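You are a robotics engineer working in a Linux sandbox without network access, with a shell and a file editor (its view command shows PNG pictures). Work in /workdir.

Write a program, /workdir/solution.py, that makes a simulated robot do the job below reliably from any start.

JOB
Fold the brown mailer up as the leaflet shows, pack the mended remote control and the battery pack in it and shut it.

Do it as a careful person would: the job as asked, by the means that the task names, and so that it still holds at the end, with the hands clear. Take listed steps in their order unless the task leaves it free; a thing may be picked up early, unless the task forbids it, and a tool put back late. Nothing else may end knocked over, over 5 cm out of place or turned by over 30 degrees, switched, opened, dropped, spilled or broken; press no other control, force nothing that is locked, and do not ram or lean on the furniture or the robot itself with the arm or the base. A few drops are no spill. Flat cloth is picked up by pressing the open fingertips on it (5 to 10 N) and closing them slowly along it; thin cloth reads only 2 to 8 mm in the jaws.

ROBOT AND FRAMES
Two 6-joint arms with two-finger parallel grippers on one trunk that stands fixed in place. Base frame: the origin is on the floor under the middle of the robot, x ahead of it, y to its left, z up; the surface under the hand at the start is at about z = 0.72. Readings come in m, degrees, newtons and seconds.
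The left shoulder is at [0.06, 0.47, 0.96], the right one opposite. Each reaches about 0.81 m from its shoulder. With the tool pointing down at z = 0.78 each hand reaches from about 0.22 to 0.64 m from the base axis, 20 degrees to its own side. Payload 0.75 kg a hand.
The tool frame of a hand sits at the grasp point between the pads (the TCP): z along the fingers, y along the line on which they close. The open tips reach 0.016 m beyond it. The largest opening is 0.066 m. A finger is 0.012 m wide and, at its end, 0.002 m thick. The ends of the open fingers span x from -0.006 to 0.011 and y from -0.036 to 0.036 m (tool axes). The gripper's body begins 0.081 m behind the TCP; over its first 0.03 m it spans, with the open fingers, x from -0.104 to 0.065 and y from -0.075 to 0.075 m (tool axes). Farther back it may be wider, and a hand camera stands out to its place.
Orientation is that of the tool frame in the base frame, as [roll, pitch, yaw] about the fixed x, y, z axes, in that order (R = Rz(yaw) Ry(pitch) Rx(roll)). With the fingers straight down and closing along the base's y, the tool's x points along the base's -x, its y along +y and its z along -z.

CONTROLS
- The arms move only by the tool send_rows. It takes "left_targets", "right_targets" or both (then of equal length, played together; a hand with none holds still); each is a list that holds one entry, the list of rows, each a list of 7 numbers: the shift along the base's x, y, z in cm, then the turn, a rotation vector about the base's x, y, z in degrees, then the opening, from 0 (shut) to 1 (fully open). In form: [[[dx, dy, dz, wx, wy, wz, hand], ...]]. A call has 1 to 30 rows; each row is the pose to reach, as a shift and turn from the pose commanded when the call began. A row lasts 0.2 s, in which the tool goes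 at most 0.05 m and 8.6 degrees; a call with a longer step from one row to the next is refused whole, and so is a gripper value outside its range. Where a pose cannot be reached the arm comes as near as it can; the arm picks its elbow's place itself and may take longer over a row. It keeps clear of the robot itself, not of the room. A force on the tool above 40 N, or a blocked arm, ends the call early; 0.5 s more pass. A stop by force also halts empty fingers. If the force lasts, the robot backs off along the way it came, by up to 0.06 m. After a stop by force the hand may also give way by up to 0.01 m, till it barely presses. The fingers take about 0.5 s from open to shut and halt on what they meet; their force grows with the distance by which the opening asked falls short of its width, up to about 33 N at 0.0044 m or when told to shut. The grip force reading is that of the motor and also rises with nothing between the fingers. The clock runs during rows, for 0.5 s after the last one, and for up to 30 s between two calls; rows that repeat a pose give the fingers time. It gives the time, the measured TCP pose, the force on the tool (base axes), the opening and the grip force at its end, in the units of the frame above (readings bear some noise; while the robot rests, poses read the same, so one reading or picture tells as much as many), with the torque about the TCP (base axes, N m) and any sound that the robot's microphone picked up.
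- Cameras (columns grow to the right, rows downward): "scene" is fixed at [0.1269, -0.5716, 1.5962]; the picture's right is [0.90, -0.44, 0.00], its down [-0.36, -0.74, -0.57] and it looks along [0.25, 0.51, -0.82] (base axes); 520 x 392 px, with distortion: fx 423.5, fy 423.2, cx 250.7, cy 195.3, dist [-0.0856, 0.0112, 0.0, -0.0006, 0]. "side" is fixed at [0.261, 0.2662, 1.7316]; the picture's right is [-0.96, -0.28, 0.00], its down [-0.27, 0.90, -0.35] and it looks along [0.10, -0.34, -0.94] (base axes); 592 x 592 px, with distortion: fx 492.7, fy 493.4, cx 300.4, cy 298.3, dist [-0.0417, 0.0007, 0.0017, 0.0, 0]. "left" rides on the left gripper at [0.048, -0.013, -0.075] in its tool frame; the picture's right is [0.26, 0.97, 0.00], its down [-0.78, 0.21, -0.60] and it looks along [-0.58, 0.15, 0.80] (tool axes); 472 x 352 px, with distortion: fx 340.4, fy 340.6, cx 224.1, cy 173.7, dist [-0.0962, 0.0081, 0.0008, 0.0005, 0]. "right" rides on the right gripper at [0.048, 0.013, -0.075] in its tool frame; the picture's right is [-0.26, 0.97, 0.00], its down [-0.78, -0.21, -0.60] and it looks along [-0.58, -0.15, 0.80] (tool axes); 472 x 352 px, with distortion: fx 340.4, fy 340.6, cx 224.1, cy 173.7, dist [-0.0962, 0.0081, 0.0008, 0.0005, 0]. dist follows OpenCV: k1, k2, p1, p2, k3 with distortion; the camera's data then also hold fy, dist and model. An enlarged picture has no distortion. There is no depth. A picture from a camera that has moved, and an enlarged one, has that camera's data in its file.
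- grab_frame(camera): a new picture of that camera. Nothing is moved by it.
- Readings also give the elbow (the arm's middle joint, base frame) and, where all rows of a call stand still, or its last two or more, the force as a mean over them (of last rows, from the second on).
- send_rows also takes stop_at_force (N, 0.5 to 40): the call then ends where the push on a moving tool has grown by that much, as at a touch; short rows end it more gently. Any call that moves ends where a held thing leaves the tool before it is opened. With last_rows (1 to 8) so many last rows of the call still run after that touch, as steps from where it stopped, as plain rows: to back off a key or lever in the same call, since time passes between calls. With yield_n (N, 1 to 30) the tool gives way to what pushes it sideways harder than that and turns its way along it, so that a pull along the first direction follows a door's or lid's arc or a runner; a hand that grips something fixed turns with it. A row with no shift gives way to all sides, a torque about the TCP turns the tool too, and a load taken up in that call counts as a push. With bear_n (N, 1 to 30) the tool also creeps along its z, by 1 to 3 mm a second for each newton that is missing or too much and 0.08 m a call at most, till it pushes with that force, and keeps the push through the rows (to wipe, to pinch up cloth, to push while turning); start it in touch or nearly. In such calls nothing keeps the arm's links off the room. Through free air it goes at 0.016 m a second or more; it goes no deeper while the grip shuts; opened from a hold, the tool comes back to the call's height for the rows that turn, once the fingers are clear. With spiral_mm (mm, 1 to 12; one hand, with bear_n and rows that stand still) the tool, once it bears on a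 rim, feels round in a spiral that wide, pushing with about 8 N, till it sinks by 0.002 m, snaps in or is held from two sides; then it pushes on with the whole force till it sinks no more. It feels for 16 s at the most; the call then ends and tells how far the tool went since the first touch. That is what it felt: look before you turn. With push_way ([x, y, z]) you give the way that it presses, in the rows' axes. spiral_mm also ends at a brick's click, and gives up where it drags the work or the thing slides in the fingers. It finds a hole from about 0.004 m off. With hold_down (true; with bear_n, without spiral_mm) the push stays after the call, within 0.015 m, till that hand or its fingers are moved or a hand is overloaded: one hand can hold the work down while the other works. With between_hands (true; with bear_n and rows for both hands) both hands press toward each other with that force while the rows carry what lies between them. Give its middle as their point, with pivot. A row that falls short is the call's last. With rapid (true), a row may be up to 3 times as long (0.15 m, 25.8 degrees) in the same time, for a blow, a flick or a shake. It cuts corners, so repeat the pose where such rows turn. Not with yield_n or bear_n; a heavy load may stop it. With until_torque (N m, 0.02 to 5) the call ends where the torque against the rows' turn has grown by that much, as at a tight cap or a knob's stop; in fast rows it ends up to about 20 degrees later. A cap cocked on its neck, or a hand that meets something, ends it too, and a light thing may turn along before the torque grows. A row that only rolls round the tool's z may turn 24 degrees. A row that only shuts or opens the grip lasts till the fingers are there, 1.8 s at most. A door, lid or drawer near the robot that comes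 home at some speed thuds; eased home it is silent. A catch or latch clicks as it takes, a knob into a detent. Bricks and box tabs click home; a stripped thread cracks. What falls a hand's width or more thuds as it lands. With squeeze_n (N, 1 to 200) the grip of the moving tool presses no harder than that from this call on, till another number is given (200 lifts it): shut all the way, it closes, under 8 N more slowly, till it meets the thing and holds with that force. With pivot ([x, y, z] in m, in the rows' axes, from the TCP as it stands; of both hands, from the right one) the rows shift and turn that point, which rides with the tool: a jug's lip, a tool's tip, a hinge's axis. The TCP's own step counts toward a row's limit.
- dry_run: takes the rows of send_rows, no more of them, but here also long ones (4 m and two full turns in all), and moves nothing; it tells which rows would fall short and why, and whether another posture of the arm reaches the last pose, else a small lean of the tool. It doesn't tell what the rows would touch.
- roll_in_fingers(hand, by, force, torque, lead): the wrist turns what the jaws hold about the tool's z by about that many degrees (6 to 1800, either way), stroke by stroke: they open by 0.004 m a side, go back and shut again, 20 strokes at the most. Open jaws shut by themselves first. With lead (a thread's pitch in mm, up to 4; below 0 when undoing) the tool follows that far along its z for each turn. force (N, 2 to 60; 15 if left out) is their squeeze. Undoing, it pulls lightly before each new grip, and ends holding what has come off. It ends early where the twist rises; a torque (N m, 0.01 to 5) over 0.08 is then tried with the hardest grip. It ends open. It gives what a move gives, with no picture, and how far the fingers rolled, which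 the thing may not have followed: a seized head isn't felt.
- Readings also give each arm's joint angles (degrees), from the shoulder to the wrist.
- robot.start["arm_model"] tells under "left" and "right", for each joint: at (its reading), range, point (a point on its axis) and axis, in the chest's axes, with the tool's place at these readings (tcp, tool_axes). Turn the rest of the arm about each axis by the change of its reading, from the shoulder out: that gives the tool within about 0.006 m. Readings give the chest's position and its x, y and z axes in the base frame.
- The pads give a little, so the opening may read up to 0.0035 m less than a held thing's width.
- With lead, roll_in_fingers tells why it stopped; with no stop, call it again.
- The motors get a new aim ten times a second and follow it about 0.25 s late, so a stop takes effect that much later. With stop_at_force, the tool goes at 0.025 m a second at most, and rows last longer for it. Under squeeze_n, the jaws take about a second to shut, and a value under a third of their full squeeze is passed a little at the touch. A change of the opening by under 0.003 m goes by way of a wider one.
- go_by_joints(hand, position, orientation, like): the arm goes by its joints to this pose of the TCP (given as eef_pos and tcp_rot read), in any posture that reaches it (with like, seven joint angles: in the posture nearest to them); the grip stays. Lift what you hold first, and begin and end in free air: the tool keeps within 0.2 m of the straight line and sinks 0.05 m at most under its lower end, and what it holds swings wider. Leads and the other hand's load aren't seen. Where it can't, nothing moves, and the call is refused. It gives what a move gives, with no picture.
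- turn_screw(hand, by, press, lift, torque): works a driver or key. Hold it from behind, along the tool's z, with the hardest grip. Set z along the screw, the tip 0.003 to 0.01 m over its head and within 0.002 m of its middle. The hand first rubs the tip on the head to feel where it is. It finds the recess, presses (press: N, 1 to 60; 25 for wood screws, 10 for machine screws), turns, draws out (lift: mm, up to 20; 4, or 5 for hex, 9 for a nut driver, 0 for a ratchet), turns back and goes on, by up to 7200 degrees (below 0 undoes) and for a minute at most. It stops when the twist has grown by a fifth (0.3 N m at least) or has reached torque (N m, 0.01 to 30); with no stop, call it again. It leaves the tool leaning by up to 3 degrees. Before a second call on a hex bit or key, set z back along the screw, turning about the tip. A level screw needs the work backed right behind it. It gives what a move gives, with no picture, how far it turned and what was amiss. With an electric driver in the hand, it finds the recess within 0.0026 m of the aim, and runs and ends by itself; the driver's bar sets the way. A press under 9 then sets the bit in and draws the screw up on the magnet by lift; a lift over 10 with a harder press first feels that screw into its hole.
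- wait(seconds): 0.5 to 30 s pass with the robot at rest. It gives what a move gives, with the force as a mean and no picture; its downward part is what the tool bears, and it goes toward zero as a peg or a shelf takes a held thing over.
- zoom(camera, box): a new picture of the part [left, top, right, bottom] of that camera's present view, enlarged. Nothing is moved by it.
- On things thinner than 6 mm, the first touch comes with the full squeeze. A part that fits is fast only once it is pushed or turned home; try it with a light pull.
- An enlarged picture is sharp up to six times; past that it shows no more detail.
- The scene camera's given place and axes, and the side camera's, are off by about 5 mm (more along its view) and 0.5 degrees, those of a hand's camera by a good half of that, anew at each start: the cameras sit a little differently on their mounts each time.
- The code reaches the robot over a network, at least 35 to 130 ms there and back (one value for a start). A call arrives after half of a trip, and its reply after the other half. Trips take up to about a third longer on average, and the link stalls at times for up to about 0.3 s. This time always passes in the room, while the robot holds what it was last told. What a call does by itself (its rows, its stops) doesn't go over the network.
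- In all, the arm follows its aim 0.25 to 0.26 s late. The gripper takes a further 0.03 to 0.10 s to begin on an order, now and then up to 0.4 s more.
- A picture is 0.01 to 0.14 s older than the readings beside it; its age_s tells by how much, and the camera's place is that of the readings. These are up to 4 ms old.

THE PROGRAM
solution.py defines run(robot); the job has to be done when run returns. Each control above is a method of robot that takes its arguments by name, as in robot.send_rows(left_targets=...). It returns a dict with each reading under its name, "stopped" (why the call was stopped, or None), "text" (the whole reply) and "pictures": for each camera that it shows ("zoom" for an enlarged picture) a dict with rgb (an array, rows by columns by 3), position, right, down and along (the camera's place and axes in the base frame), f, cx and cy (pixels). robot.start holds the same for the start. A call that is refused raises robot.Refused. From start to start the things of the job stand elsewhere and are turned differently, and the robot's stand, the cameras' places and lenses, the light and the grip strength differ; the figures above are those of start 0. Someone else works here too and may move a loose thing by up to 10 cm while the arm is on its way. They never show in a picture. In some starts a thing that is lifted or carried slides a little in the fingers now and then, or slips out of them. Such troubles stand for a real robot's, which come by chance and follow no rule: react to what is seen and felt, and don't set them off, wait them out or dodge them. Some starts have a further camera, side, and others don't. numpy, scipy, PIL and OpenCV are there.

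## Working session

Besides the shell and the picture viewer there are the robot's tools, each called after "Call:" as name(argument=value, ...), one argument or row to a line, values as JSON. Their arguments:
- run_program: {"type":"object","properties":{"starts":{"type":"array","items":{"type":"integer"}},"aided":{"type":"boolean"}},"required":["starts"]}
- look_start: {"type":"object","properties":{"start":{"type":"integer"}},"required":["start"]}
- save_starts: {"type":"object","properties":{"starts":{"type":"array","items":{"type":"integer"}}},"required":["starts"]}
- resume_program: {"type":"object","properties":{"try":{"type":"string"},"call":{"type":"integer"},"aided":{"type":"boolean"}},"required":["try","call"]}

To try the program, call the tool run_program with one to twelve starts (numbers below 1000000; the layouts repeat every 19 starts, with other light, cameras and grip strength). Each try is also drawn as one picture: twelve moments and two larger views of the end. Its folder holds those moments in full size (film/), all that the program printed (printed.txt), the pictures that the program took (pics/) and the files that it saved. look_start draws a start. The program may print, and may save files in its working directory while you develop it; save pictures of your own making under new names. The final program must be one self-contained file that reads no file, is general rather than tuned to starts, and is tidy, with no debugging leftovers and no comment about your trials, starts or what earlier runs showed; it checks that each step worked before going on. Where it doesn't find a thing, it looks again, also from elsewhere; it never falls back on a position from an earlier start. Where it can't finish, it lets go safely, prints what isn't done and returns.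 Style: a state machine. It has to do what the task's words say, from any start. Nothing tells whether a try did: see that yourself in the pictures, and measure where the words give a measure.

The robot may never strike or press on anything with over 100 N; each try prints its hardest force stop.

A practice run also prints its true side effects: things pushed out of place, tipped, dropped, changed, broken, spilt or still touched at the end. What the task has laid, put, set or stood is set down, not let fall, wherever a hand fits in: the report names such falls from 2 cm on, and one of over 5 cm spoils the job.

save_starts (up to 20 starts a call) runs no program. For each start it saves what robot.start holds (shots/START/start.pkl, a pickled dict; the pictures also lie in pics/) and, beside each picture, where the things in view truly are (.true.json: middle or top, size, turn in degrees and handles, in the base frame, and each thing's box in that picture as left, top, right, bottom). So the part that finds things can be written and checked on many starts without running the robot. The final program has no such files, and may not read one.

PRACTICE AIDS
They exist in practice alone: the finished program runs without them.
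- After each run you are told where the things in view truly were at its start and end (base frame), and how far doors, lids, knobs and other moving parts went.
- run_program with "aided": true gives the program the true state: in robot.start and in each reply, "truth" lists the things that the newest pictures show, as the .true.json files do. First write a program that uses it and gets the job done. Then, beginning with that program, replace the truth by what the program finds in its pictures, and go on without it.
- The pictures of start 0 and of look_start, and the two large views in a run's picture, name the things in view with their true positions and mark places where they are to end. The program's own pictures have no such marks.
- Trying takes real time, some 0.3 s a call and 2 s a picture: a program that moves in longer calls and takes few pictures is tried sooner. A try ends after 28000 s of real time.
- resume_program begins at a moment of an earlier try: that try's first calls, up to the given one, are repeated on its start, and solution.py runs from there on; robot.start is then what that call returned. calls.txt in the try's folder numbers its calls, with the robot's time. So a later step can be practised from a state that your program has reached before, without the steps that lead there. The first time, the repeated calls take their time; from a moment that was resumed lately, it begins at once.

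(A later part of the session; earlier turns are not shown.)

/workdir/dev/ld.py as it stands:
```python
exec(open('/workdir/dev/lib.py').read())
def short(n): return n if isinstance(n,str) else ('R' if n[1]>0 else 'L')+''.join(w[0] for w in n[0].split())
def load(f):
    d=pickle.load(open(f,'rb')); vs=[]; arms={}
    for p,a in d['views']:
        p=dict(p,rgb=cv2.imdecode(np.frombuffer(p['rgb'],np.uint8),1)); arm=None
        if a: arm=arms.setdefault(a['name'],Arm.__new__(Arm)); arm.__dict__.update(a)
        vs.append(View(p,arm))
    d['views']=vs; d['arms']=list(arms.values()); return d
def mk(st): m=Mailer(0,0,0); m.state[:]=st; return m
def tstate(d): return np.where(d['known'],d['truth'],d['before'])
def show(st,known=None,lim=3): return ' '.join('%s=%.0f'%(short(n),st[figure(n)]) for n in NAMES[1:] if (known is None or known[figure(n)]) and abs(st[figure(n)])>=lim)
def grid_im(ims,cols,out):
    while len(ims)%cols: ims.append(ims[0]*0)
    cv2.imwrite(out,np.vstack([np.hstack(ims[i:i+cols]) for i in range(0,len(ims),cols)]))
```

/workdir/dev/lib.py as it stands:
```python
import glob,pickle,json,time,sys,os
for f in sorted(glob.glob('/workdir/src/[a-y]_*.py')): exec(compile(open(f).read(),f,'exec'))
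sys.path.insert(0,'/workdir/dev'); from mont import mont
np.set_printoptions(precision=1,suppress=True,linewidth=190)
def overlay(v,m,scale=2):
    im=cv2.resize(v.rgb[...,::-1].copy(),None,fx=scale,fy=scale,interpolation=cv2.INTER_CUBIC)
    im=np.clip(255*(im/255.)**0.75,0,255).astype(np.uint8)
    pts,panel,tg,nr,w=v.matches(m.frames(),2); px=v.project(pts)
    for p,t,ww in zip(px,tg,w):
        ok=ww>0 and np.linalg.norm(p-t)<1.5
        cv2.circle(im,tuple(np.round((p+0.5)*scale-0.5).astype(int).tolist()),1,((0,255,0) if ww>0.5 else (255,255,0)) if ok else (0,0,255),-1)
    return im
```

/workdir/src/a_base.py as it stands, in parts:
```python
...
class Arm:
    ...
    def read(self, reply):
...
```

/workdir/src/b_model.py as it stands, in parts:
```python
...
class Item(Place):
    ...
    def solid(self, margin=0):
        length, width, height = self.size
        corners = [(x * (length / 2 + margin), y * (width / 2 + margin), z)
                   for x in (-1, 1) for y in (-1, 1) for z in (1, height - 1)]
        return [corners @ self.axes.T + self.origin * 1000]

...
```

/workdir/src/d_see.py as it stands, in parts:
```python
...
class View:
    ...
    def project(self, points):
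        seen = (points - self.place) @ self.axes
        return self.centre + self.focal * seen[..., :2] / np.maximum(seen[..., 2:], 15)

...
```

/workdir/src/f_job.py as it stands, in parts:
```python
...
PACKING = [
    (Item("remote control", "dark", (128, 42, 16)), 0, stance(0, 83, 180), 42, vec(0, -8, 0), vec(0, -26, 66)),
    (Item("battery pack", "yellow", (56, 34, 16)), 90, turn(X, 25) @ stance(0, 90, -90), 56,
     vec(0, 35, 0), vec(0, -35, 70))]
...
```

View /workdir/view/o1.png

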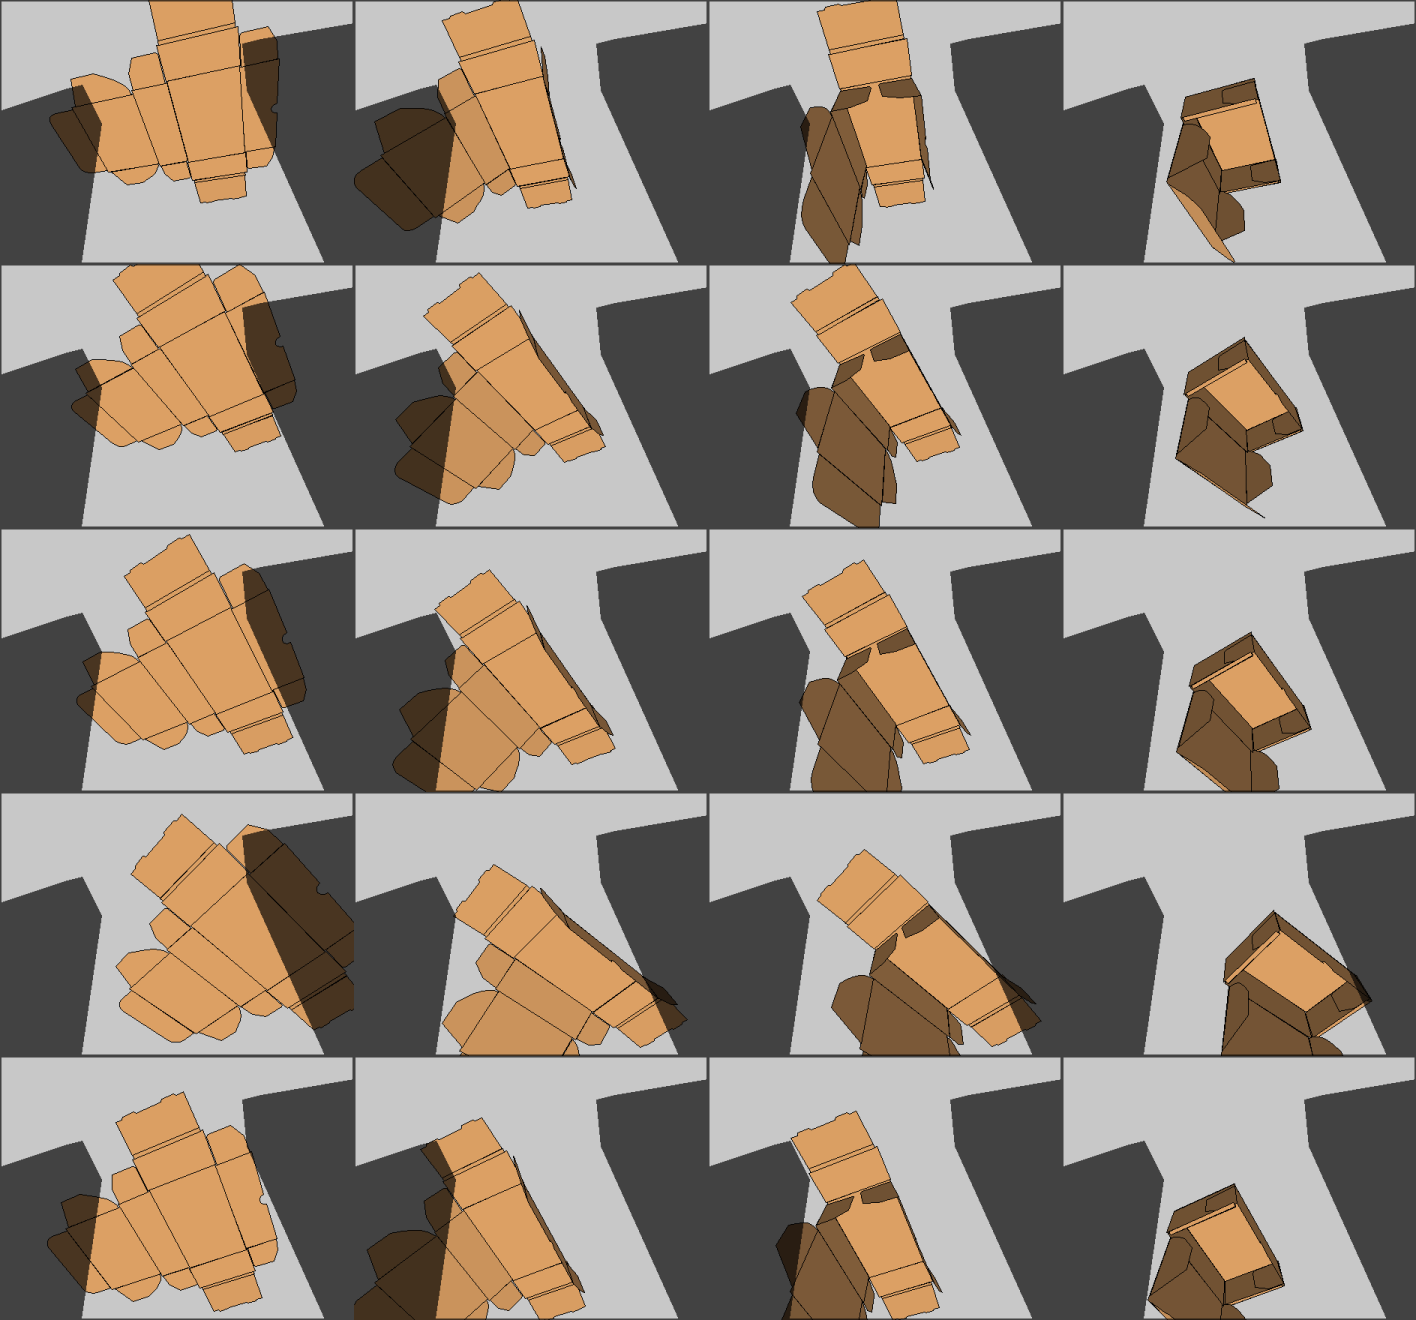

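```bash
cd /workdir && for s in 0 1 2 4; do echo == $s; sed -n '/lid_flaps/,$p' runs/078_start$s/log.txt | cut -c1-150 | grep -v STOP | head -34; done; grep -n "def fold_flap" solution.py
```

```text
== 0
-- m24 lid_flaps (call 257)
     fold_flap:1266 r miss [1.1 2.4 3.8] F [ 2.5 -3.3  4.6] op 11.2 box [ 1.   3.  -0.2] flap=105
     fold_flap:1270 r miss [ 0.1  0.4 -0.2] F [-0.9  2.2 -2.9] op 29.8 box [ 4.1  5.1 -0.2] 
     fold_wing:1278 r miss [-0.6  3.9  4.3] F [ 4.  -3.7  2.1] op 0.0 box [ 4.   5.9 -0.5] lid=-5 Rw=145
     fold_wing:1278 r miss [ 0.3  1.1 -2. ] F [-1.6  3.7 -3. ] op 0.0 box [ 4.   6.1 -0.5] Rw=86
     fold_wing:1279 r miss [0.3 1.2 0.7] F [-0.6  3.3 -3. ] op 0.0 box [ 4.   6.1 -0.5] Rw=86
look26 611s [380.7  12.7 -88.2] flap=53 Rw=86 | err [-0.2  0.2  0. ] Lo=4 
     fold_wing:1278 l miss [-0.8  6.6  5.7] F [ 3.3 -4.1  1.8] op 0.0 box [ 1.  -1.7  0. ] lid=-6 Lw=152
     fold_wing:1278 l miss [0.2 5.5 2.2] F [-1.3  3.5 -3. ] op 0.0 box [ 1.1 -2.   0. ] Lw=90
     fold_wing:1279 l miss [0.7 5.8 1.6] F [-0.3  3.9 -2.9] op 0.0 box [ 1.1 -2.   0. ] Lw=90
look27 649s [381.9  10.5 -88.1] flap=53 Lw=90 | err [-0.4  0.3 -0.1]  
-- m27 shut (call 299)
     shut_lid:1287 l miss [ 3.9 -2.2 -5.2] F [-2.   0.7 10.9] op 65.5 box [-0.1  0.1 -0.1] 
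     shut_lid:1297 r miss [ -1.2 -14.7  -8.2] F [ 3.6 -3.7  6.7] op 38.9 box [0.8 0.2 0.5] lid=78 flap=80
     shut_lid:1301 r miss [ 0.  -4.1  3.9] F [ 7.3 -6.1 18.7] op 66.2 box [1.1 0.1 0.6] lid=87
     shut_lid:1303 r miss [ 0.1  0.5 -2.6] F [-2.3  1.7 -2.3] op 65.9 box [1.1 0.6 0.5] lid=54
     shut_lid:1304 l miss [-0.2  0.5  0.8] F [-0.   0.7 -2.3] op 65.6 box [1.2 0.1 0.7] lid=54
look28 684s [383.1  10.7 -87.3] front=91 back=91 lid=54 flap=53 Rw=88 Lw=90 | err [-0.8  0.1  0.1] lid=34 flap=37 
     shut_lid:1287 l miss [ 3.7 -1.3 -4.9] F [-0.7  1.7 13.8] op 66.0 box [-0.  0. -0.] 
     shut_lid:1297 r miss [ 1.3 -8.7 -6. ] F [-0.2 -0.8  5.1] op 37.1 box [ 1.1 -0.4  0.8] lid=86
     shut_lid:1301 r miss [-1.5 -3.6  3.9] F [ 6.6 -6.3 20.9] op 65.9 box [ 1.1 -0.3  0.8] lid=86
     shut_lid:1303 r miss [-0.8 -0.1 -0.8] F [-1.   2.2 -2.3] op 65.9 box [ 1.7 -0.1  1. ] 
     shut_lid:1304 l miss [ 2.3 -2.  -2.8] F [-0.3 -0.5 -1.6] op 65.4 box [ 1.5 -0.9  1.2] 
look29 716s [384.6   9.7 -86.1] lid=54 flap=53 Rw=88 Lw=90 | err [-0.5  0.4 -0. ] lid=34 flap=37 
     shut_lid:1287 l miss [ 4.7 -3.2 -6.1] F [-1.7  2.3 11.9] op 65.5 box [ 0. -0. -0.] 
     shut_lid:1297 r miss [-2.9 -8.5 -6. ] F [-0.3 -1.3  4.2] op 37.3 box [ 1.3 -0.4  0.7] lid=86
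     shut_lid:1301 r miss [-3.5 -4.1  3.7] F [ 8.  -7.8 20.1] op 65.9 box [ 1.3 -0.4  0.7] lid=86
     shut_lid:1303 r miss [-0.9  2.2 -1.4] F [-1.7  2.5 -3. ] op 65.9 box [ 2.  -0.1  0.9] 
     shut_lid:1304 l miss [-0.6 -1.  -0.5] F [-1.4  0.9 -1.5] op 65.3 box [ 1.4 -1.1  1. ] 
look30 750s [386.1   8.6 -85.2] lid=54 flap=53 Rw=88 Lw=90 | err [-0.6  0.4  0. ] lid=34 flap=37 
     shut_lid:1287 l miss [ 5.4 -2.8 -6.2] F [-0.9  1.6 10.7] op 65.8 box [-0.   0.1 -0. ] 
     shut_lid:1297 r miss [  2.2 -10.2  -6.8] F [ 0.5 -0.5  4.5] op 37.2 box [ 1.2 -0.4  0.7] lid=86
     shut_lid:1301 r miss [ 0.3 -4.5  3.8] F [ 7.1 -7.2 20.6] op 66.4 box [ 1.3 -0.3  0.8] lid=86
     shut_lid:1303 r miss [ 1.4 -0.4 -0.3] F [-1.5  2.4 -2.7] op 66.4 box [ 1.6 -0.   1. ] 
== 1
-- m26 lid_flaps (call 315)
     fold_flap:1266 r miss [1.5 0.6 3.8] F [ 0.7 -3.1  5.1] op 11.4 box [1.3 2.1 0.3] lid=3 flap=103
     fold_flap:1270 r miss [ 1.9  0.6 -0.7] F [-0.5  2.5 -2.2] op 30.4 box [ 1.2  4.5 -0.1] 
     fold_wing:1278 r miss [ 4.6  3.9 -0.1] F [ 2.8 -2.1 -0.5] op 0.1 box [0.6 4.9 0.1] Rw=142
     fold_wing:1278 r miss [1.  1.1 0.7] F [-1.4  3.6 -3.7] op 0.1 box [0.4 5.  0.3] Rw=81
     fold_wing:1279 r miss [1.2 0.6 0.4] F [-0.3  2.6 -1.7] op 0.1 box [0.4 5.  0.3] Rw=81
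look32 690s [369.6  13.  -84.8] flap=55 Rw=81 | err [-0.3 -0.  -0.1]  
     fold_wing:1278 l miss [ 8.9 18.8  4.7] F [ 5.4 -0.   2.5] op 0.2 box [-1.5 -5.  -1. ] back=91 lid=10 Lw=28
     fold_wing:1278 l miss [0.5 2.4 2.5] F [-0.2  2.7 -3.5] op 0.2 box [-6.3  4.   4.3] back=91 Lw=16
     fold_wing:1279 l miss [-1.2  0.7  1.8] F [-0.6  2.3 -3.1] op 0.2 box [-5.9  3.9  4.2] back=91 Lw=13
look33 727s [363.5  16.8 -80.6] front=91 back=91 flap=46 Lw=13 | err [ 0.8  0.  -0.3] Lw=73 
     fold_wing:1278 l miss [ 2.9  8.4 -1.3] F [ 3.6 -2.9  2.9] op 0.0 box [-0.3 -2.6  0.7] back=85 Lw=136
     fold_wing:1278 l miss [ 0.7  0.1 -2.1] F [-0.9  1.2 -3.5] op 0.0 box [-0.4 -3.   0.7] back=85 Lw=81
     fold_wing:1279 l miss [ 1.2  0.6 -1.8] F [-0.8  1.5 -3. ] op 0.0 box [-0.4 -3.   0.7] back=85 Lw=81
look34 764s [363.   13.8 -79.8] back=85 flap=49 Lw=81 | err [ 0.1  0.5 -0.2] Rfe=-4 Lfe=-4 Lw=4 
-- m30 shut (call 375)
     shut_lid:1287 l miss [ 13.8  -6.5 -17.6] F [ 0.7 -0.5  0.5] op 65.7 box [ 0.5 -1.  -0.2] 
shut: the right arm cannot reach there
shut: the right arm cannot reach there
shut: the right arm cannot reach there
shut: the right arm cannot reach there
shut: the right arm cannot reach there
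shut: the right arm cannot reach there
shut: the right arm cannot reach there
shut: the right arm cannot reach there
shut: the right arm cannot reach there
Not done: could not go on after mishaps; the steps from 'shut' on are left.
== 2
-- m23 lid_flaps (call 248)
     fold_flap:1266 r miss [1.2 2.9 1.8] F [ 1.5 -1.6  3.9] op 9.7 box [ 2.6  3.3 -0.9] flap=111
     fold_flap:1270 r miss [ 1.1  1.3 -2.6] F [-0.3  3.9 -2.3] op 29.9 box [ 2.5  3.6 -0.7] 
     fold_wing:1278 r miss [ 9.9 17.3  5.5] F [ 4.5 -2.3  2.4] op 0.0 box [3.3 9.4 1.1] back=91 lid=11 Rw=31
     fold_wing:1278 r miss [ 1.   1.5 -1.4] F [-0.9  3.7 -3.8] op 0.0 box [-4.4 -1.7 -4.6] back=91 Rw=16
     fold_wing:1279 r miss [ 0.9  1.3 -0.7] F [-1.2  3.3 -0.7] op 0.0 box [-4.4 -1.4 -4.5] back=91 Rw=14
look25 594s [384.1   4.4 -92.6] back=91 flap=46 Rw=14 | err [-0.7  0.6  0.1] flap=8 Rw=72 
     fold_wing:1278 r miss [-0.2  3.2  2.4] F [ 2.2 -2.9  1. ] op 0.0 box [ 0.1 -8.6 -1.5] flap=58 Rw=157
     fold_wing:1278 r miss [-0.3  0.6 -1.2] F [-0.9  3.2 -2.9] op 0.0 box [ 0.2 -8.4 -1.6] Rw=94
     fold_wing:1279 r miss [ 0.6  0.3 -0.5] F [-0.6  2.5 -2.6] op 0.0 box [ 0.2 -8.4 -1.6] Rw=94
look26 630s [384.3  -3.8 -94.2] flap=48 Rw=94 | err [-0.3  0.2  0.1] Rw=-5 
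     fold_wing:1278 l miss [ 8.  14.5  4.8] F [ 3.1  2.  -1.5] op 0.0 box [ 21.4 -32.6  13.2] lid=18 flap=54 Lw=14
     fold_wing:1278 l miss [-1.1  2.1 -0. ] F [-0.8  3.4 -2.9] op 0.0 box [46.8 15.7 45.8] lid=8 flap=54
     fold_wing:1279 l miss [-0.6  2.1  0.3] F [ 0.1  3.4 -2.3] op 0.0 box [46.9 15.8 45.9] lid=8 flap=54
look27 667s [444.4  20.9 -54.2] front=91 lid=8 flap=54 Lw=1 | err [-0.3  0.7  0. ] lid=-8 flap=-6 Lw=84 
lid flaps: the left arm cannot reach there
look28 690s [450.3  64.  -45.2] flap=60 | err [0.1 0.7 0. ]  
lid flaps: the right arm cannot reach there
look29 695s [450.3  64.  -45.2]  | err [0.1 0.8 0. ]  
lid flaps: the right arm cannot reach there
look30 699s [450.3  64.  -45.2]  | err [0.1 0.8 0. ]  
Not done: could not fold the lid's flaps with the left hand; the steps from 'lid flaps' on are left.
== 4
-- m24 lid_flaps (call 264)
     fold_flap:1266 r miss [0.6 1.3 3.6] F [ 2.  -2.5  4.3] op 11.2 box [ 0.5  1.7 -0.1] flap=106
     fold_flap:1270 r miss [ -1.2  -2.  -13.2] F [-0.4  2.9 -2.7] op 30.1 box [0.8 1.7 0.1] 
     fold_wing:1278 r miss [  1.1   8.7 -12.6] F [ 2.7 -4.2  0.8] op 0.0 box [4.1 5.  1.1] lid=-5 Rw=138
     fold_wing:1278 r miss [  2.    7.  -13.7] F [-1.3  2.8 -3.1] op 0.0 box [4.5 4.9 0.6] Rw=82
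     fold_wing:1279 r miss [  2.1   7.  -13.2] F [-0.9  3.8 -3. ] op 0.0 box [4.4 4.8 0.5] Rw=82
look27 610s [396.8 -13.2 -89.1] flap=55 Rw=82 | err [-0.5  0.5  0.1] Rw=5 
     fold_wing:1278 l miss [10.2 17.5  1.8] F [ 4.9 -1.3  3.9] op 0.1 box [ 2.3 -3.  -0.4] back=91 lid=12 Lbe=90 Lw=25
     fold_wing:1278 l miss [ 1.8  4.1 -1.9] F [-1.1  2.7 -2.3] op 0.1 box [-0.1  4.6  4.7] back=91 lid=5 Lbe=90 Lw=15
     fold_wing:1279 l miss [ 0.6  1.8 -1.5] F [-1.4  3.8 -2.5] op 0.1 box [-0.3  3.9  4.3] back=91 Lbe=90 Lw=10
look28 646s [396.3  -9.4 -84.8] flap=48 Lw=10 | err [ 0.2  0.8 -0.2] lid=5 Lw=75 
     fold_wing:1278 l miss [ 9.6 15.4 -1.2] F [ 4.2 -1.4  2.9] op 0.0 box [-1.1 -2.5 -0.7] back=91 lid=11 Lbe=90 Lw=25
     fold_wing:1278 l miss [ 1.6  1.1 -3. ] F [-1.1  3.  -3.1] op 0.0 box [-3.6  2.7  3.5] back=91 Lbe=90 Lw=15
     fold_wing:1279 l miss [-0.2  0.9 -2.4] F [-1.   1.8 -2.1] op 0.0 box [-3.5  2.   3. ] back=91 Lbe=90
look29 683s [392.7  -8.4 -82.2] back=91 flap=44 Lbe=90 Lw=11 | err [ 0.8  0.6 -0.2] lid=4 Lbe=-6 Lw=74 
     fold_wing:1278 l miss [-0.4  5.3  1.5] F [ 3.4 -2.2  1.8] op 0.1 box [ 2.5  0.7 -0.3] Lw=147
     fold_wing:1278 l miss [-0.7  2.4  0.6] F [-2.2  2.5 -2.5] op 0.1 box [ 2.2  0.4 -0.4] Lw=87
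     fold_wing:1279 l miss [-0.3  3.1  0.2] F [-0.5  2.7 -2.3] op 0.1 box [ 2.2  0.4 -0.4] Lw=87
look30 717s [395.2  -8.1 -82.4] flap=46 Lw=87 | err [ 0.2  0.7 -0. ]  
-- m29 shut (call 336)
     shut_lid:1287 l miss [ 8.1 -2.4 -9.4] F [-1.   2.7  8.8] op 65.8 box [-0.1 -0.1 -0. ] 
shut: stopped in row 2 (right hand): the force on the tool passed its limit at 47 N (the readings are from after the stop); the commanded pose is now 
look31 746s [375.6 -17.2 -83.8] lid=26 flap=79 Rt=95 Ri=85 | err [-16.3  -1.4  -0.1] lid=-28 flap=-33 Rt=-14 Ri=13 
     shut_lid:1287 l miss [ 7.2 -3.3 -8.7] F [ 0.1 -0.2  9.5] op 65.8 box [-0.   0.1 -0.1] 
     shut_lid:1297 r miss [-0.7 -8.4 -4.1] F [-2.6  1.1  4.5] op 38.1 box [-4.4  1.4 -1.5] lid=72 flap=116 Rw=88
     shut_lid:1301 r miss [ 1.9 -2.  -2.1] F [ 1.6 -1.3 12.3] op 66.2 box [-8.3 -2.  -2.2] lid=91 flap=88 Rw=89
     shut_lid:1303 r miss [ 1.4  0.8 -0.8] F [-0.5  2.4 -2.7] op 66.2 box [-8.3 -2.  -2.2] lid=91 flap=88 Rw=89
     shut_lid:1304 l miss [-3.8  2.1  6. ] F [-2.2  2.  -1.8] op 65.8 box [-7.7 -4.  -1.9] lid=91 Rw=89
look32 784s [367.9 -21.2 -85.6] lid=91 Rw=89 Lw=89 | err [ 0.1  0.7 -0.1] lid=-8 
The mailer is folded, packed and shut.
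1258:    def fold_flap(self, arm):
```

```bash
cd /workdir && for s in 0 1 4; do echo == $s; grep -E 'fold_back|raise_back:11(0[89]|1)' runs/078_start$s/log.txt | cut -c5-150; done; for s in 1 2; do echo == $s; grep -E 'roll_side|raise_side|TEXT' runs/078_start$s/log.txt | cut -c5-170| head -10; done;  grep -E 'pinch_up|look' runs/078_start1/log.txt | cut -c1-130 | head -30
```

```text
== 0
 raise_back:1108 l miss [ 0.  -1.4  2.8] F [ 1.4 -1.3 19.8] op 0.2 box [-2.7  3.8  0.7] back=7 lid=5
 raise_back:1114 r miss [ 0.6  0.5 -3.6] F [-1.   2.9 -2.6] op 39.6 box [-2.3  3.2 -0.6] back=38
 raise_back:1115 l miss [-0.8  0.2  1.6] F [-2.1  2.9 -1.2] op 0.2 box [-2.2  2.4 -0.4] back=37
 fold_back:1157 l miss [ 0.1 -1.6  0.2] F [-0.9  0.4 18. ] op 65.9 box [-0.   0.1  0. ] 
 fold_back:1162 r miss [ 1.1 -2.2 -2.2] F [-0.4  1.7  1.8] op 28.1 box [-0.3  0.  -0.1] back=135 lid=9
 fold_back:1163 l miss [-0.7 -0.4  0.6] F [-4.3  5.2 -1.8] op 0.2 box [-0.9  0.  -0.4] back=135 lid=9
 fold_back:1170 l miss [2.4 2.8 2.2] F [-1.9  3.  10.5] op 0.2 box [-4.5  0.6  0.3] back=141 lid=14 Lbe=-9
 fold_back:1173 l miss [0.7 1.5 0.6] F [-3.1  4.7 -0.5] op 0.2 box [-7.2  1.6  0.8] back=133 lid=6 Rbe=-9 Lbe=-9
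 fold_back:1178 r miss [ 2.3  2.3 -0.4] F [-0.6  3.4 -2.1] op 53.3 box [-14.   -1.4  -3.8] back=86 Rbe=-9 Lbe=-9
== 1
 raise_back:1108 l miss [-0.8 -1.1  2.4] F [-0.3 -0.3 19.3] op 0.0 box [-0.6  0.6  1.4] back=8 lid=6
 raise_back:1114 r miss [ 1.3  1.8 -3.5] F [-1.4  3.5 -2.5] op 39.9 box [-0.3 -0.4 -0.1] back=38
 raise_back:1115 l miss [ 0.1 -0.6 -0.1] F [-2.2  2.2 -2.2] op 0.0 box [-0.1 -0.6 -0. ] back=38
 fold_back:1157 l miss [-0.2  0.  -0.4] F [-0.5 -0.9 18.2] op 65.8 box [-0.1 -0.  -0. ] 
 fold_back:1162 r miss [-1.2 -1.  -2. ] F [-0.3  2.2  0.6] op 27.5 box [-0.5 -0.  -0.2] back=135 lid=9
 fold_back:1163 l miss [-0.6 -0.3 -1.3] F [-3.6  5.6 -2.3] op 0.0 box [-5.2 -0.3 -0.6] back=133 lid=6
 fold_back:1170 l miss [ 5.6  0.6 -7. ] F [-4.2  5.2  6.3] op 0.0 box [-18.3   2.4   2.7] back=139 lid=13 Lbe=-6
 fold_back:1173 l miss [-0.1 -0.1 -0.6] F [-1.7  6.2 -2.3] op 0.0 box [-21.5   3.    4.1] back=132 lid=5
 fold_back:1178 r miss [2.3 3.9 0.3] F [-1.   3.3 -3.8] op 52.9 box [-30.9  -3.2  -1.4] back=83
== 4
 raise_back:1108 l miss [-0.4  1.1  2.2] F [-3.6  0.7 16.7] op 0.0 box [-1.4 -2.4  1.7] back=8 lid=5
 raise_back:1114 r miss [ 0.7  1.4 -1.3] F [-0.9  3.1 -3.2] op 39.6 box [-1.8 -3.  -0.2] back=37
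 raise_back:1115 l miss [-0.1 -1.  -0.7] F [-1.6  2.8 -2.2] op 0.0 box [-1.5 -3.7 -0.1] back=37
 fold_back:1157 l miss [ 1.2 -0.3 -0.8] F [-1.4 -1.  18.8] op 66.3 box [-0.   1.2 -0.2] 
 fold_back:1162 r miss [-1.7 -1.2 -1.1] F [1.1 1.  2.6] op 28.3 box [-0.2  1.  -0.4] back=134 lid=9
 fold_back:1163 l miss [-0.5  0.3  2.2] F [-2.9  4.5 -1.6] op 0.0 box [-1.6  0.4 -0.6] back=134 lid=9
 fold_back:1170 l miss [3.6 4.  1.6] F [-3.2  4.7 10.4] op 0.0 box [-4.1  0.8  0.1] back=141 lid=14 Lbe=-8
 fold_back:1173 l miss [0.1 0.6 0. ] F [-3.   6.  -1.8] op 0.0 box [-8.9  1.   1.3] back=131 lid=7 Rbe=-8 Lbe=-8
 fold_back:1178 r miss [ 0.7  3.4 -1.2] F [-0.6  2.9 -3.5] op 53.0 box [-20.3  -1.7  -5.7] back=85 Rbe=-8 Lbe=-8
== 1
 raise_side:1237 r miss [ 1.  -0.6  0.9] F [ 4.5 -3.1  5.5] op 0.0 box [-1.9  3.9  1.6] Rbe=94 Ro=90 Rt=74 Ri=15
 raise_side:1239 r miss [-0.2  1.2 -0.2] F [-1.5  3.8 -1.9] op 0.0 box [-2.2  4.   1.5] Ro=50 Rt=42
 roll_side:1250 r miss [-2.  -1.5  1.5] F [ 3.5 -1.7  4.4] op 60.7 box [-0.4 -0.1 -0. ] Rbe=92 Ro=90 Rt=84 Ri=15
 roll_side:1250 r miss [-2.9  2.   8.2] F [1.6 0.2 6. ] op 11.5 box [0.2 1.3 0.3] Rbe=90 Ro=90 Rt=69 Ri=107
 roll_side:1251 r miss [-1.7  2.5  8.7] F [ 4.6 -2.7  6.4] op 8.5 box [0.5 1.6 0.5] Rbe=90 Ro=90 Rt=69 Ri=111
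 roll_side:1252 r miss [-1.7  2.4  9.4] F [-1.9  1.3 16.7] op 8.6 box [0.5 1.6 0.5] Rbe=90 Ro=90 Rt=70 Ri=110
 roll_side:1253 r miss [-2.3 -0.5  1.6] F [-3.8  3.3 -1.7] op 33.2 box [0.3 1.6 0.4] Rbe=90 Ro=90 Rt=76 Ri=103
 raise_side:1237 l miss [ 1.  -1.5  1.2] F [ 1.7 -1.6  4.2] op 0.1 box [-0.1 -3.7 -0.7] Rbe=90 Lbe=89 Lo=89 Lt=76 Li=10
 raise_side:1239 l miss [ 0.7  0.4 -0.2] F [-3.2  2.8 -1.9] op 0.1 box [-0.1 -3.8 -0.6] Rbe=90 Lo=49 Lt=42
 roll_side:1250 l miss [-0.9 -0.3 -0.9] F [ 4.  -1.5  3.2] op 60.7 box [-0.1  0.   0.2] Lfe=90 Lbe=90 Lo=90 Lt=88 Li=12
== 2
 raise_side:1237 r miss [-1.8 -1.2 -0.2] F [ 2.  -1.1  3.7] op 0.3 box [5.1 7.9 1.1] Rfe=90 Rbe=89 Ro=89 Rt=80 Ri=11
 raise_side:1239 r miss [-0.5 -0.2 -0.6] F [-1.2  1.8 -1.9] op 0.3 box [5.1 7.9 1.2] Ro=49 Rt=45
 roll_side:1250 r miss [ 1.  -0.5 -1.4] F [ 3.4 -2.5  3.7] op 61.1 box [-0.2 -0.  -0. ] Rbe=91 Ro=90 Rt=90 Ri=13
EXT heard: click, click
 roll_side:1250 r miss [-1.5  1.5  5.8] F [-0.9  2.8  1.3] op 10.0 box [0.7 0.8 0.2] Rbe=90 Ro=90 Rt=81 Ri=99
 roll_side:1251 r miss [-1.5  1.6  6.1] F [-0.1  0.9  6.3] op 8.5 box [0.7 0.9 0.2] Rbe=90 Ro=90 Rt=82 Ri=99
 roll_side:1252 r miss [-1.2  1.6  6.5] F [-3.6  2.4 12.3] op 9.1 box [0.8 0.9 0.2] Rbe=90 Ro=90 Rt=82 Ri=99
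 roll_side:1253 r miss [ 1.  -0.8 -1.5] F [-3.6  2.2 -1.4] op 32.9 box [ 0.5  0.4 -0.2] Rbe=90 Ro=90 Rt=82 Ri=98
 raise_side:1237 l miss [-0.3 -1.9 -0.8] F [ 2.2 -2.3  3.9] op 0.0 box [ 3.5 -6.1 -0.9] Rbe=90 Lbe=90 Lo=90 Lt=77 Li=10
 raise_side:1239 l miss [-0.1  0.7  0. ] F [-2.4  3.6 -1.6] op 0.0 box [ 3.4 -6.3 -0.8] Rbe=90 Lo=49 Lt=43
look02 34s [ 323.6   -8.1 -129.2]  | err [-0.1 -0.1 -0. ]  
look03 47s [322.5   3.3 -96.5]  | err [-0.2  0.2 -0.1]  
look04 56s [320.    2.3 -93.5]  | err [-0.2 -0.  -0. ]  
look05 66s [318.    0.5 -92.2]  | err [-0.3 -0.1  0. ]  
     pinch_up:1086 r miss [1.5 0.7 0.1] F [-2.3  2.5 21.9] op 65.3 box [ 0.1 -0.  -0. ] 
     pinch_up:1086 r miss [ 3.1 -1.5 -0.1] F [ 2.1 -3.5 22.6] op 60.5 box [-1.5 -1.  -0.2] 
     pinch_up:1093 r miss [ 1.6 -1.4 -0.1] F [ 5.9 -3.9 24.1] op 59.3 box [-3.7 -0.6  0.9] Rt=16 Ri=12
     pinch_up:1093 r miss [-1.   4.3 -2.3] F [ 2.9  0.9 21.3] op 44.8 box [-3.8 -0.3  0.9] Rt=9
     pinch_up:1094 r miss [ 1.  -1.4 -1.1] F [-0.4  0.6 -1.9] op 66.2 box [-5.5 -0.2  0.5] Rt=9
look06 85s [312.6   0.3 -91.7] Rt=9 | err [-0.3  0.1  0. ]  
     pinch_up:1086 r miss [ 1.2 -0.3  0.7] F [-3.1  3.3 24.2] op 65.3 box [-0.  -0.1  0. ] 
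     pinch_up:1086 r miss [ 3.6 -3.7  0.7] F [ 2.6 -4.3 22.9] op 58.8 box [-2.2 -1.7 -0.2] 
     pinch_up:1093 r miss [ 2.3 -3.6 -0. ] F [ 4.6 -4.9 23.5] op 57.5 box [-6.2 -0.7  1.5] Rt=25 Ri=7
     pinch_up:1093 r miss [ 2.1 -3.4  0.1] F [ 7.2 -4.3 25. ] op 55.3 box [-6.2 -0.7  1.6] Rt=44 Ri=11
     pinch_up:1094 r miss [ 1.3 -1.4  0.8] F [ 0.1 -0.2 -1.6] op 66.1 box [-5.   0.4  1.7] Rt=17
look07 104s [307.4   0.8 -90. ] Rt=17 | err [-0.1 -0.2 -0.1]  
     pinch_up:1086 l miss [ 1.7  0.4 -1.1] F [-2.9  1.3 19.8] op 65.6 box [ 0. -0. -0.] 
     pinch_up:1086 l miss [ 3.2 -2.1 -1.3] F [ 2.3 -3.8 22.1] op 61.3 box [-0.9  0.7  0.1] 
     pinch_up:1093 l miss [ 1.8 -1.9 -1.6] F [ 3.5 -3.2 19.7] op 60.0 box [-1.3  0.8 -0.1] Lt=15 Li=12
     pinch_up:1093 l miss [-0.6  3.2 -3.8] F [ 3.6  2.1 19.1] op 44.8 box [-1.9  0.9 -0.1] Lt=8
     pinch_up:1094 l miss [ 2.7  0.5 -1.3] F [-0.   0.5 -1.9] op 65.5 box [-2.7  1.4  0.2] Lt=8
look08 124s [304.8   2.2 -89.7] Lt=8 | err [-0.2 -0.2 -0.1]  
look09 132s [312.3   0.5 -89.9]  | err [-0.1  0.1 -0.1]  
     pinch_up:1086 l miss [ 2.2 -0.4 -0.5] F [-3.   1.3 22.1] op 65.5 box [ 0.  0. -0.] 
     pinch_up:1086 l miss [ 4.1 -3.5 -0.9] F [ 4.4 -4.9 22.4] op 59.8 box [-1.9  1.7  0.1] 
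     pinch_up:1093 l miss [ 2.6 -3.7 -0.9] F [ 4.5 -3.5 19.5] op 58.2 box [-4.9  0.9 -1.2] Lt=24 Li=7
     pinch_up:1093 l miss [ 1.9 -3.5 -0.9] F [ 8.1 -4.7 24. ] op 56.1 box [-5.   0.9 -1.3] Lt=43 Li=12
     pinch_up:1094 l miss [-0.5 -2.2  0.7] F [-0.2  0.8 -2.2] op 65.9 box [-4.  -0.9 -1.4] Lt=16
look10 151s [308.3  -0.5 -91.3] Lt=16 | err [ 0.  -0.1 -0.1]  
look11 190s [307.8  -1.1 -91.4] back=38 lid=0 | err [-0.2  0.1  0. ]  
```

```bash
cd /workdir && python3 - <<'E'
exec(open('/workdir/dev/ld.py').read())
ims=[]
for f in sorted(glob.glob('runs/078_start[014]/item*.pkl'))[:16]:
    d=load(f); v=d['views'][0]; it=[p[0] for p in PACKING if p[0].name==d['item']][0]; it.state[:]=d['truth']
    im=v.rgb[...,::-1].copy(); cv2.polylines(im,[cv2.convexHull(v.project(it.solid()[0]).astype(np.int32))],True,(0,255,0))
    im[(v.votes[it.colour]>0)&(np.indices(im.shape[:2]).sum(0)%3==0)]=(255,0,255)
    ims.append(cv2.resize(im,None,fx=.75,fy=.75,interpolation=cv2.INTER_AREA))
grid_im(ims,4,'view/o1.png')
E
grep -E 'pack:' runs/078_start0/log.txt | cut -c5-150 | head -24
```

```text
 pack:1462 r miss [-1.2 -0.4 -2. ] F [-2.7  2.   0.7] op 66.0 box [0. 0. 0.] 
 pack:1467 r miss [ 0.8 -2.1 -0.9] F [ 0.7 -1.   1.2] op 66.0 box [ 0.1 -0.  -0. ] 
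 pack:1474 r miss [-0.6  1.9 -0.9] F [-0.  -1.2  1.9] op 66.0 box [ 0.1 -0.  -0. ] 
 pack:1475 r miss [ 0.5  1.6 -1.6] F [ 0.4 -1.9  1.1] op 0.2 box [ 0.1 -0.  -0. ] 
 pack:1477 r miss [ 0.8  0.5 -3.2] F [ 0.2  0.1 -2.7] op 65.5 box [ 0.1 -0.  -0. ] 
 pack:1462 r miss [-0.4  1.1 -1.7] F [-0.1  0.9 -1.4] op 65.5 box [0. 0. 0.] 
 pack:1467 r miss [ 0.3 -1.4 -0.9] F [ 0.1 -0.1  1.3] op 65.5 box [ 0. -0.  0.] 
 pack:1474 r miss [ 0.8 -1.7 -2.6] F [ 0.8 -1.8  2. ] op 65.5 box [ 0. -0.  0.] 
 pack:1475 r miss [ 0.4 -1.2 -2.8] F [ 1.4 -1.1  0.7] op 41.3 box [ 0. -0.  0.] 
 pack:1480 r miss [ 1.2 -2.3 -3.5] F [ 0.4  0.1 -3.6] op 41.3 box [ 0. -0.  0.] 
 pack:1484 r miss [-0.9  2.3  1.8] F [-1.  -0.5  0.5] op 41.3 box [ 3.7 -0.7  0.9] 
 pack:1486 r miss [ 1.4 -0.1  1.1] F [-2.7  2.9 -2. ] op 48.4 box [ 1.7 -2.3  1.8] 
 pack:1462 r miss [ 2.2 -0.7  0.1] F [-1.9  1.4  0.3] op 65.9 box [-0.   0.   0.1] 
 pack:1467 r miss [ 0.6 -0.1  2.5] F [ 0.1 -4.7  0.9] op 65.9 box [0. 0. 0.] 
 pack:1474 r miss [ 1.  -0.3  2. ] F [ 0.7 -4.8  1.6] op 65.9 box [0. 0. 0.] 
 pack:1475 r miss [1.2 1.4 1.4] F [ 0.4 -4.1  2.1] op 55.2 box [0. 0. 0.] 
 pack:1480 r miss [ 3.1 -0.8  0.2] F [-1.1  6.4 -3.5] op 55.2 box [0. 0. 0.] 
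 pack:1484 r miss [-2.1  2.5  6. ] F [ 5.  -2.8  7.2] op 55.2 box [-0.1 -0.1  0. ] 
 pack:1486 r miss [ 0.5  1.  -1.4] F [-3.5  2.3 -1.5] op 61.9 box [-0.2 -0.1  0.1] 
```

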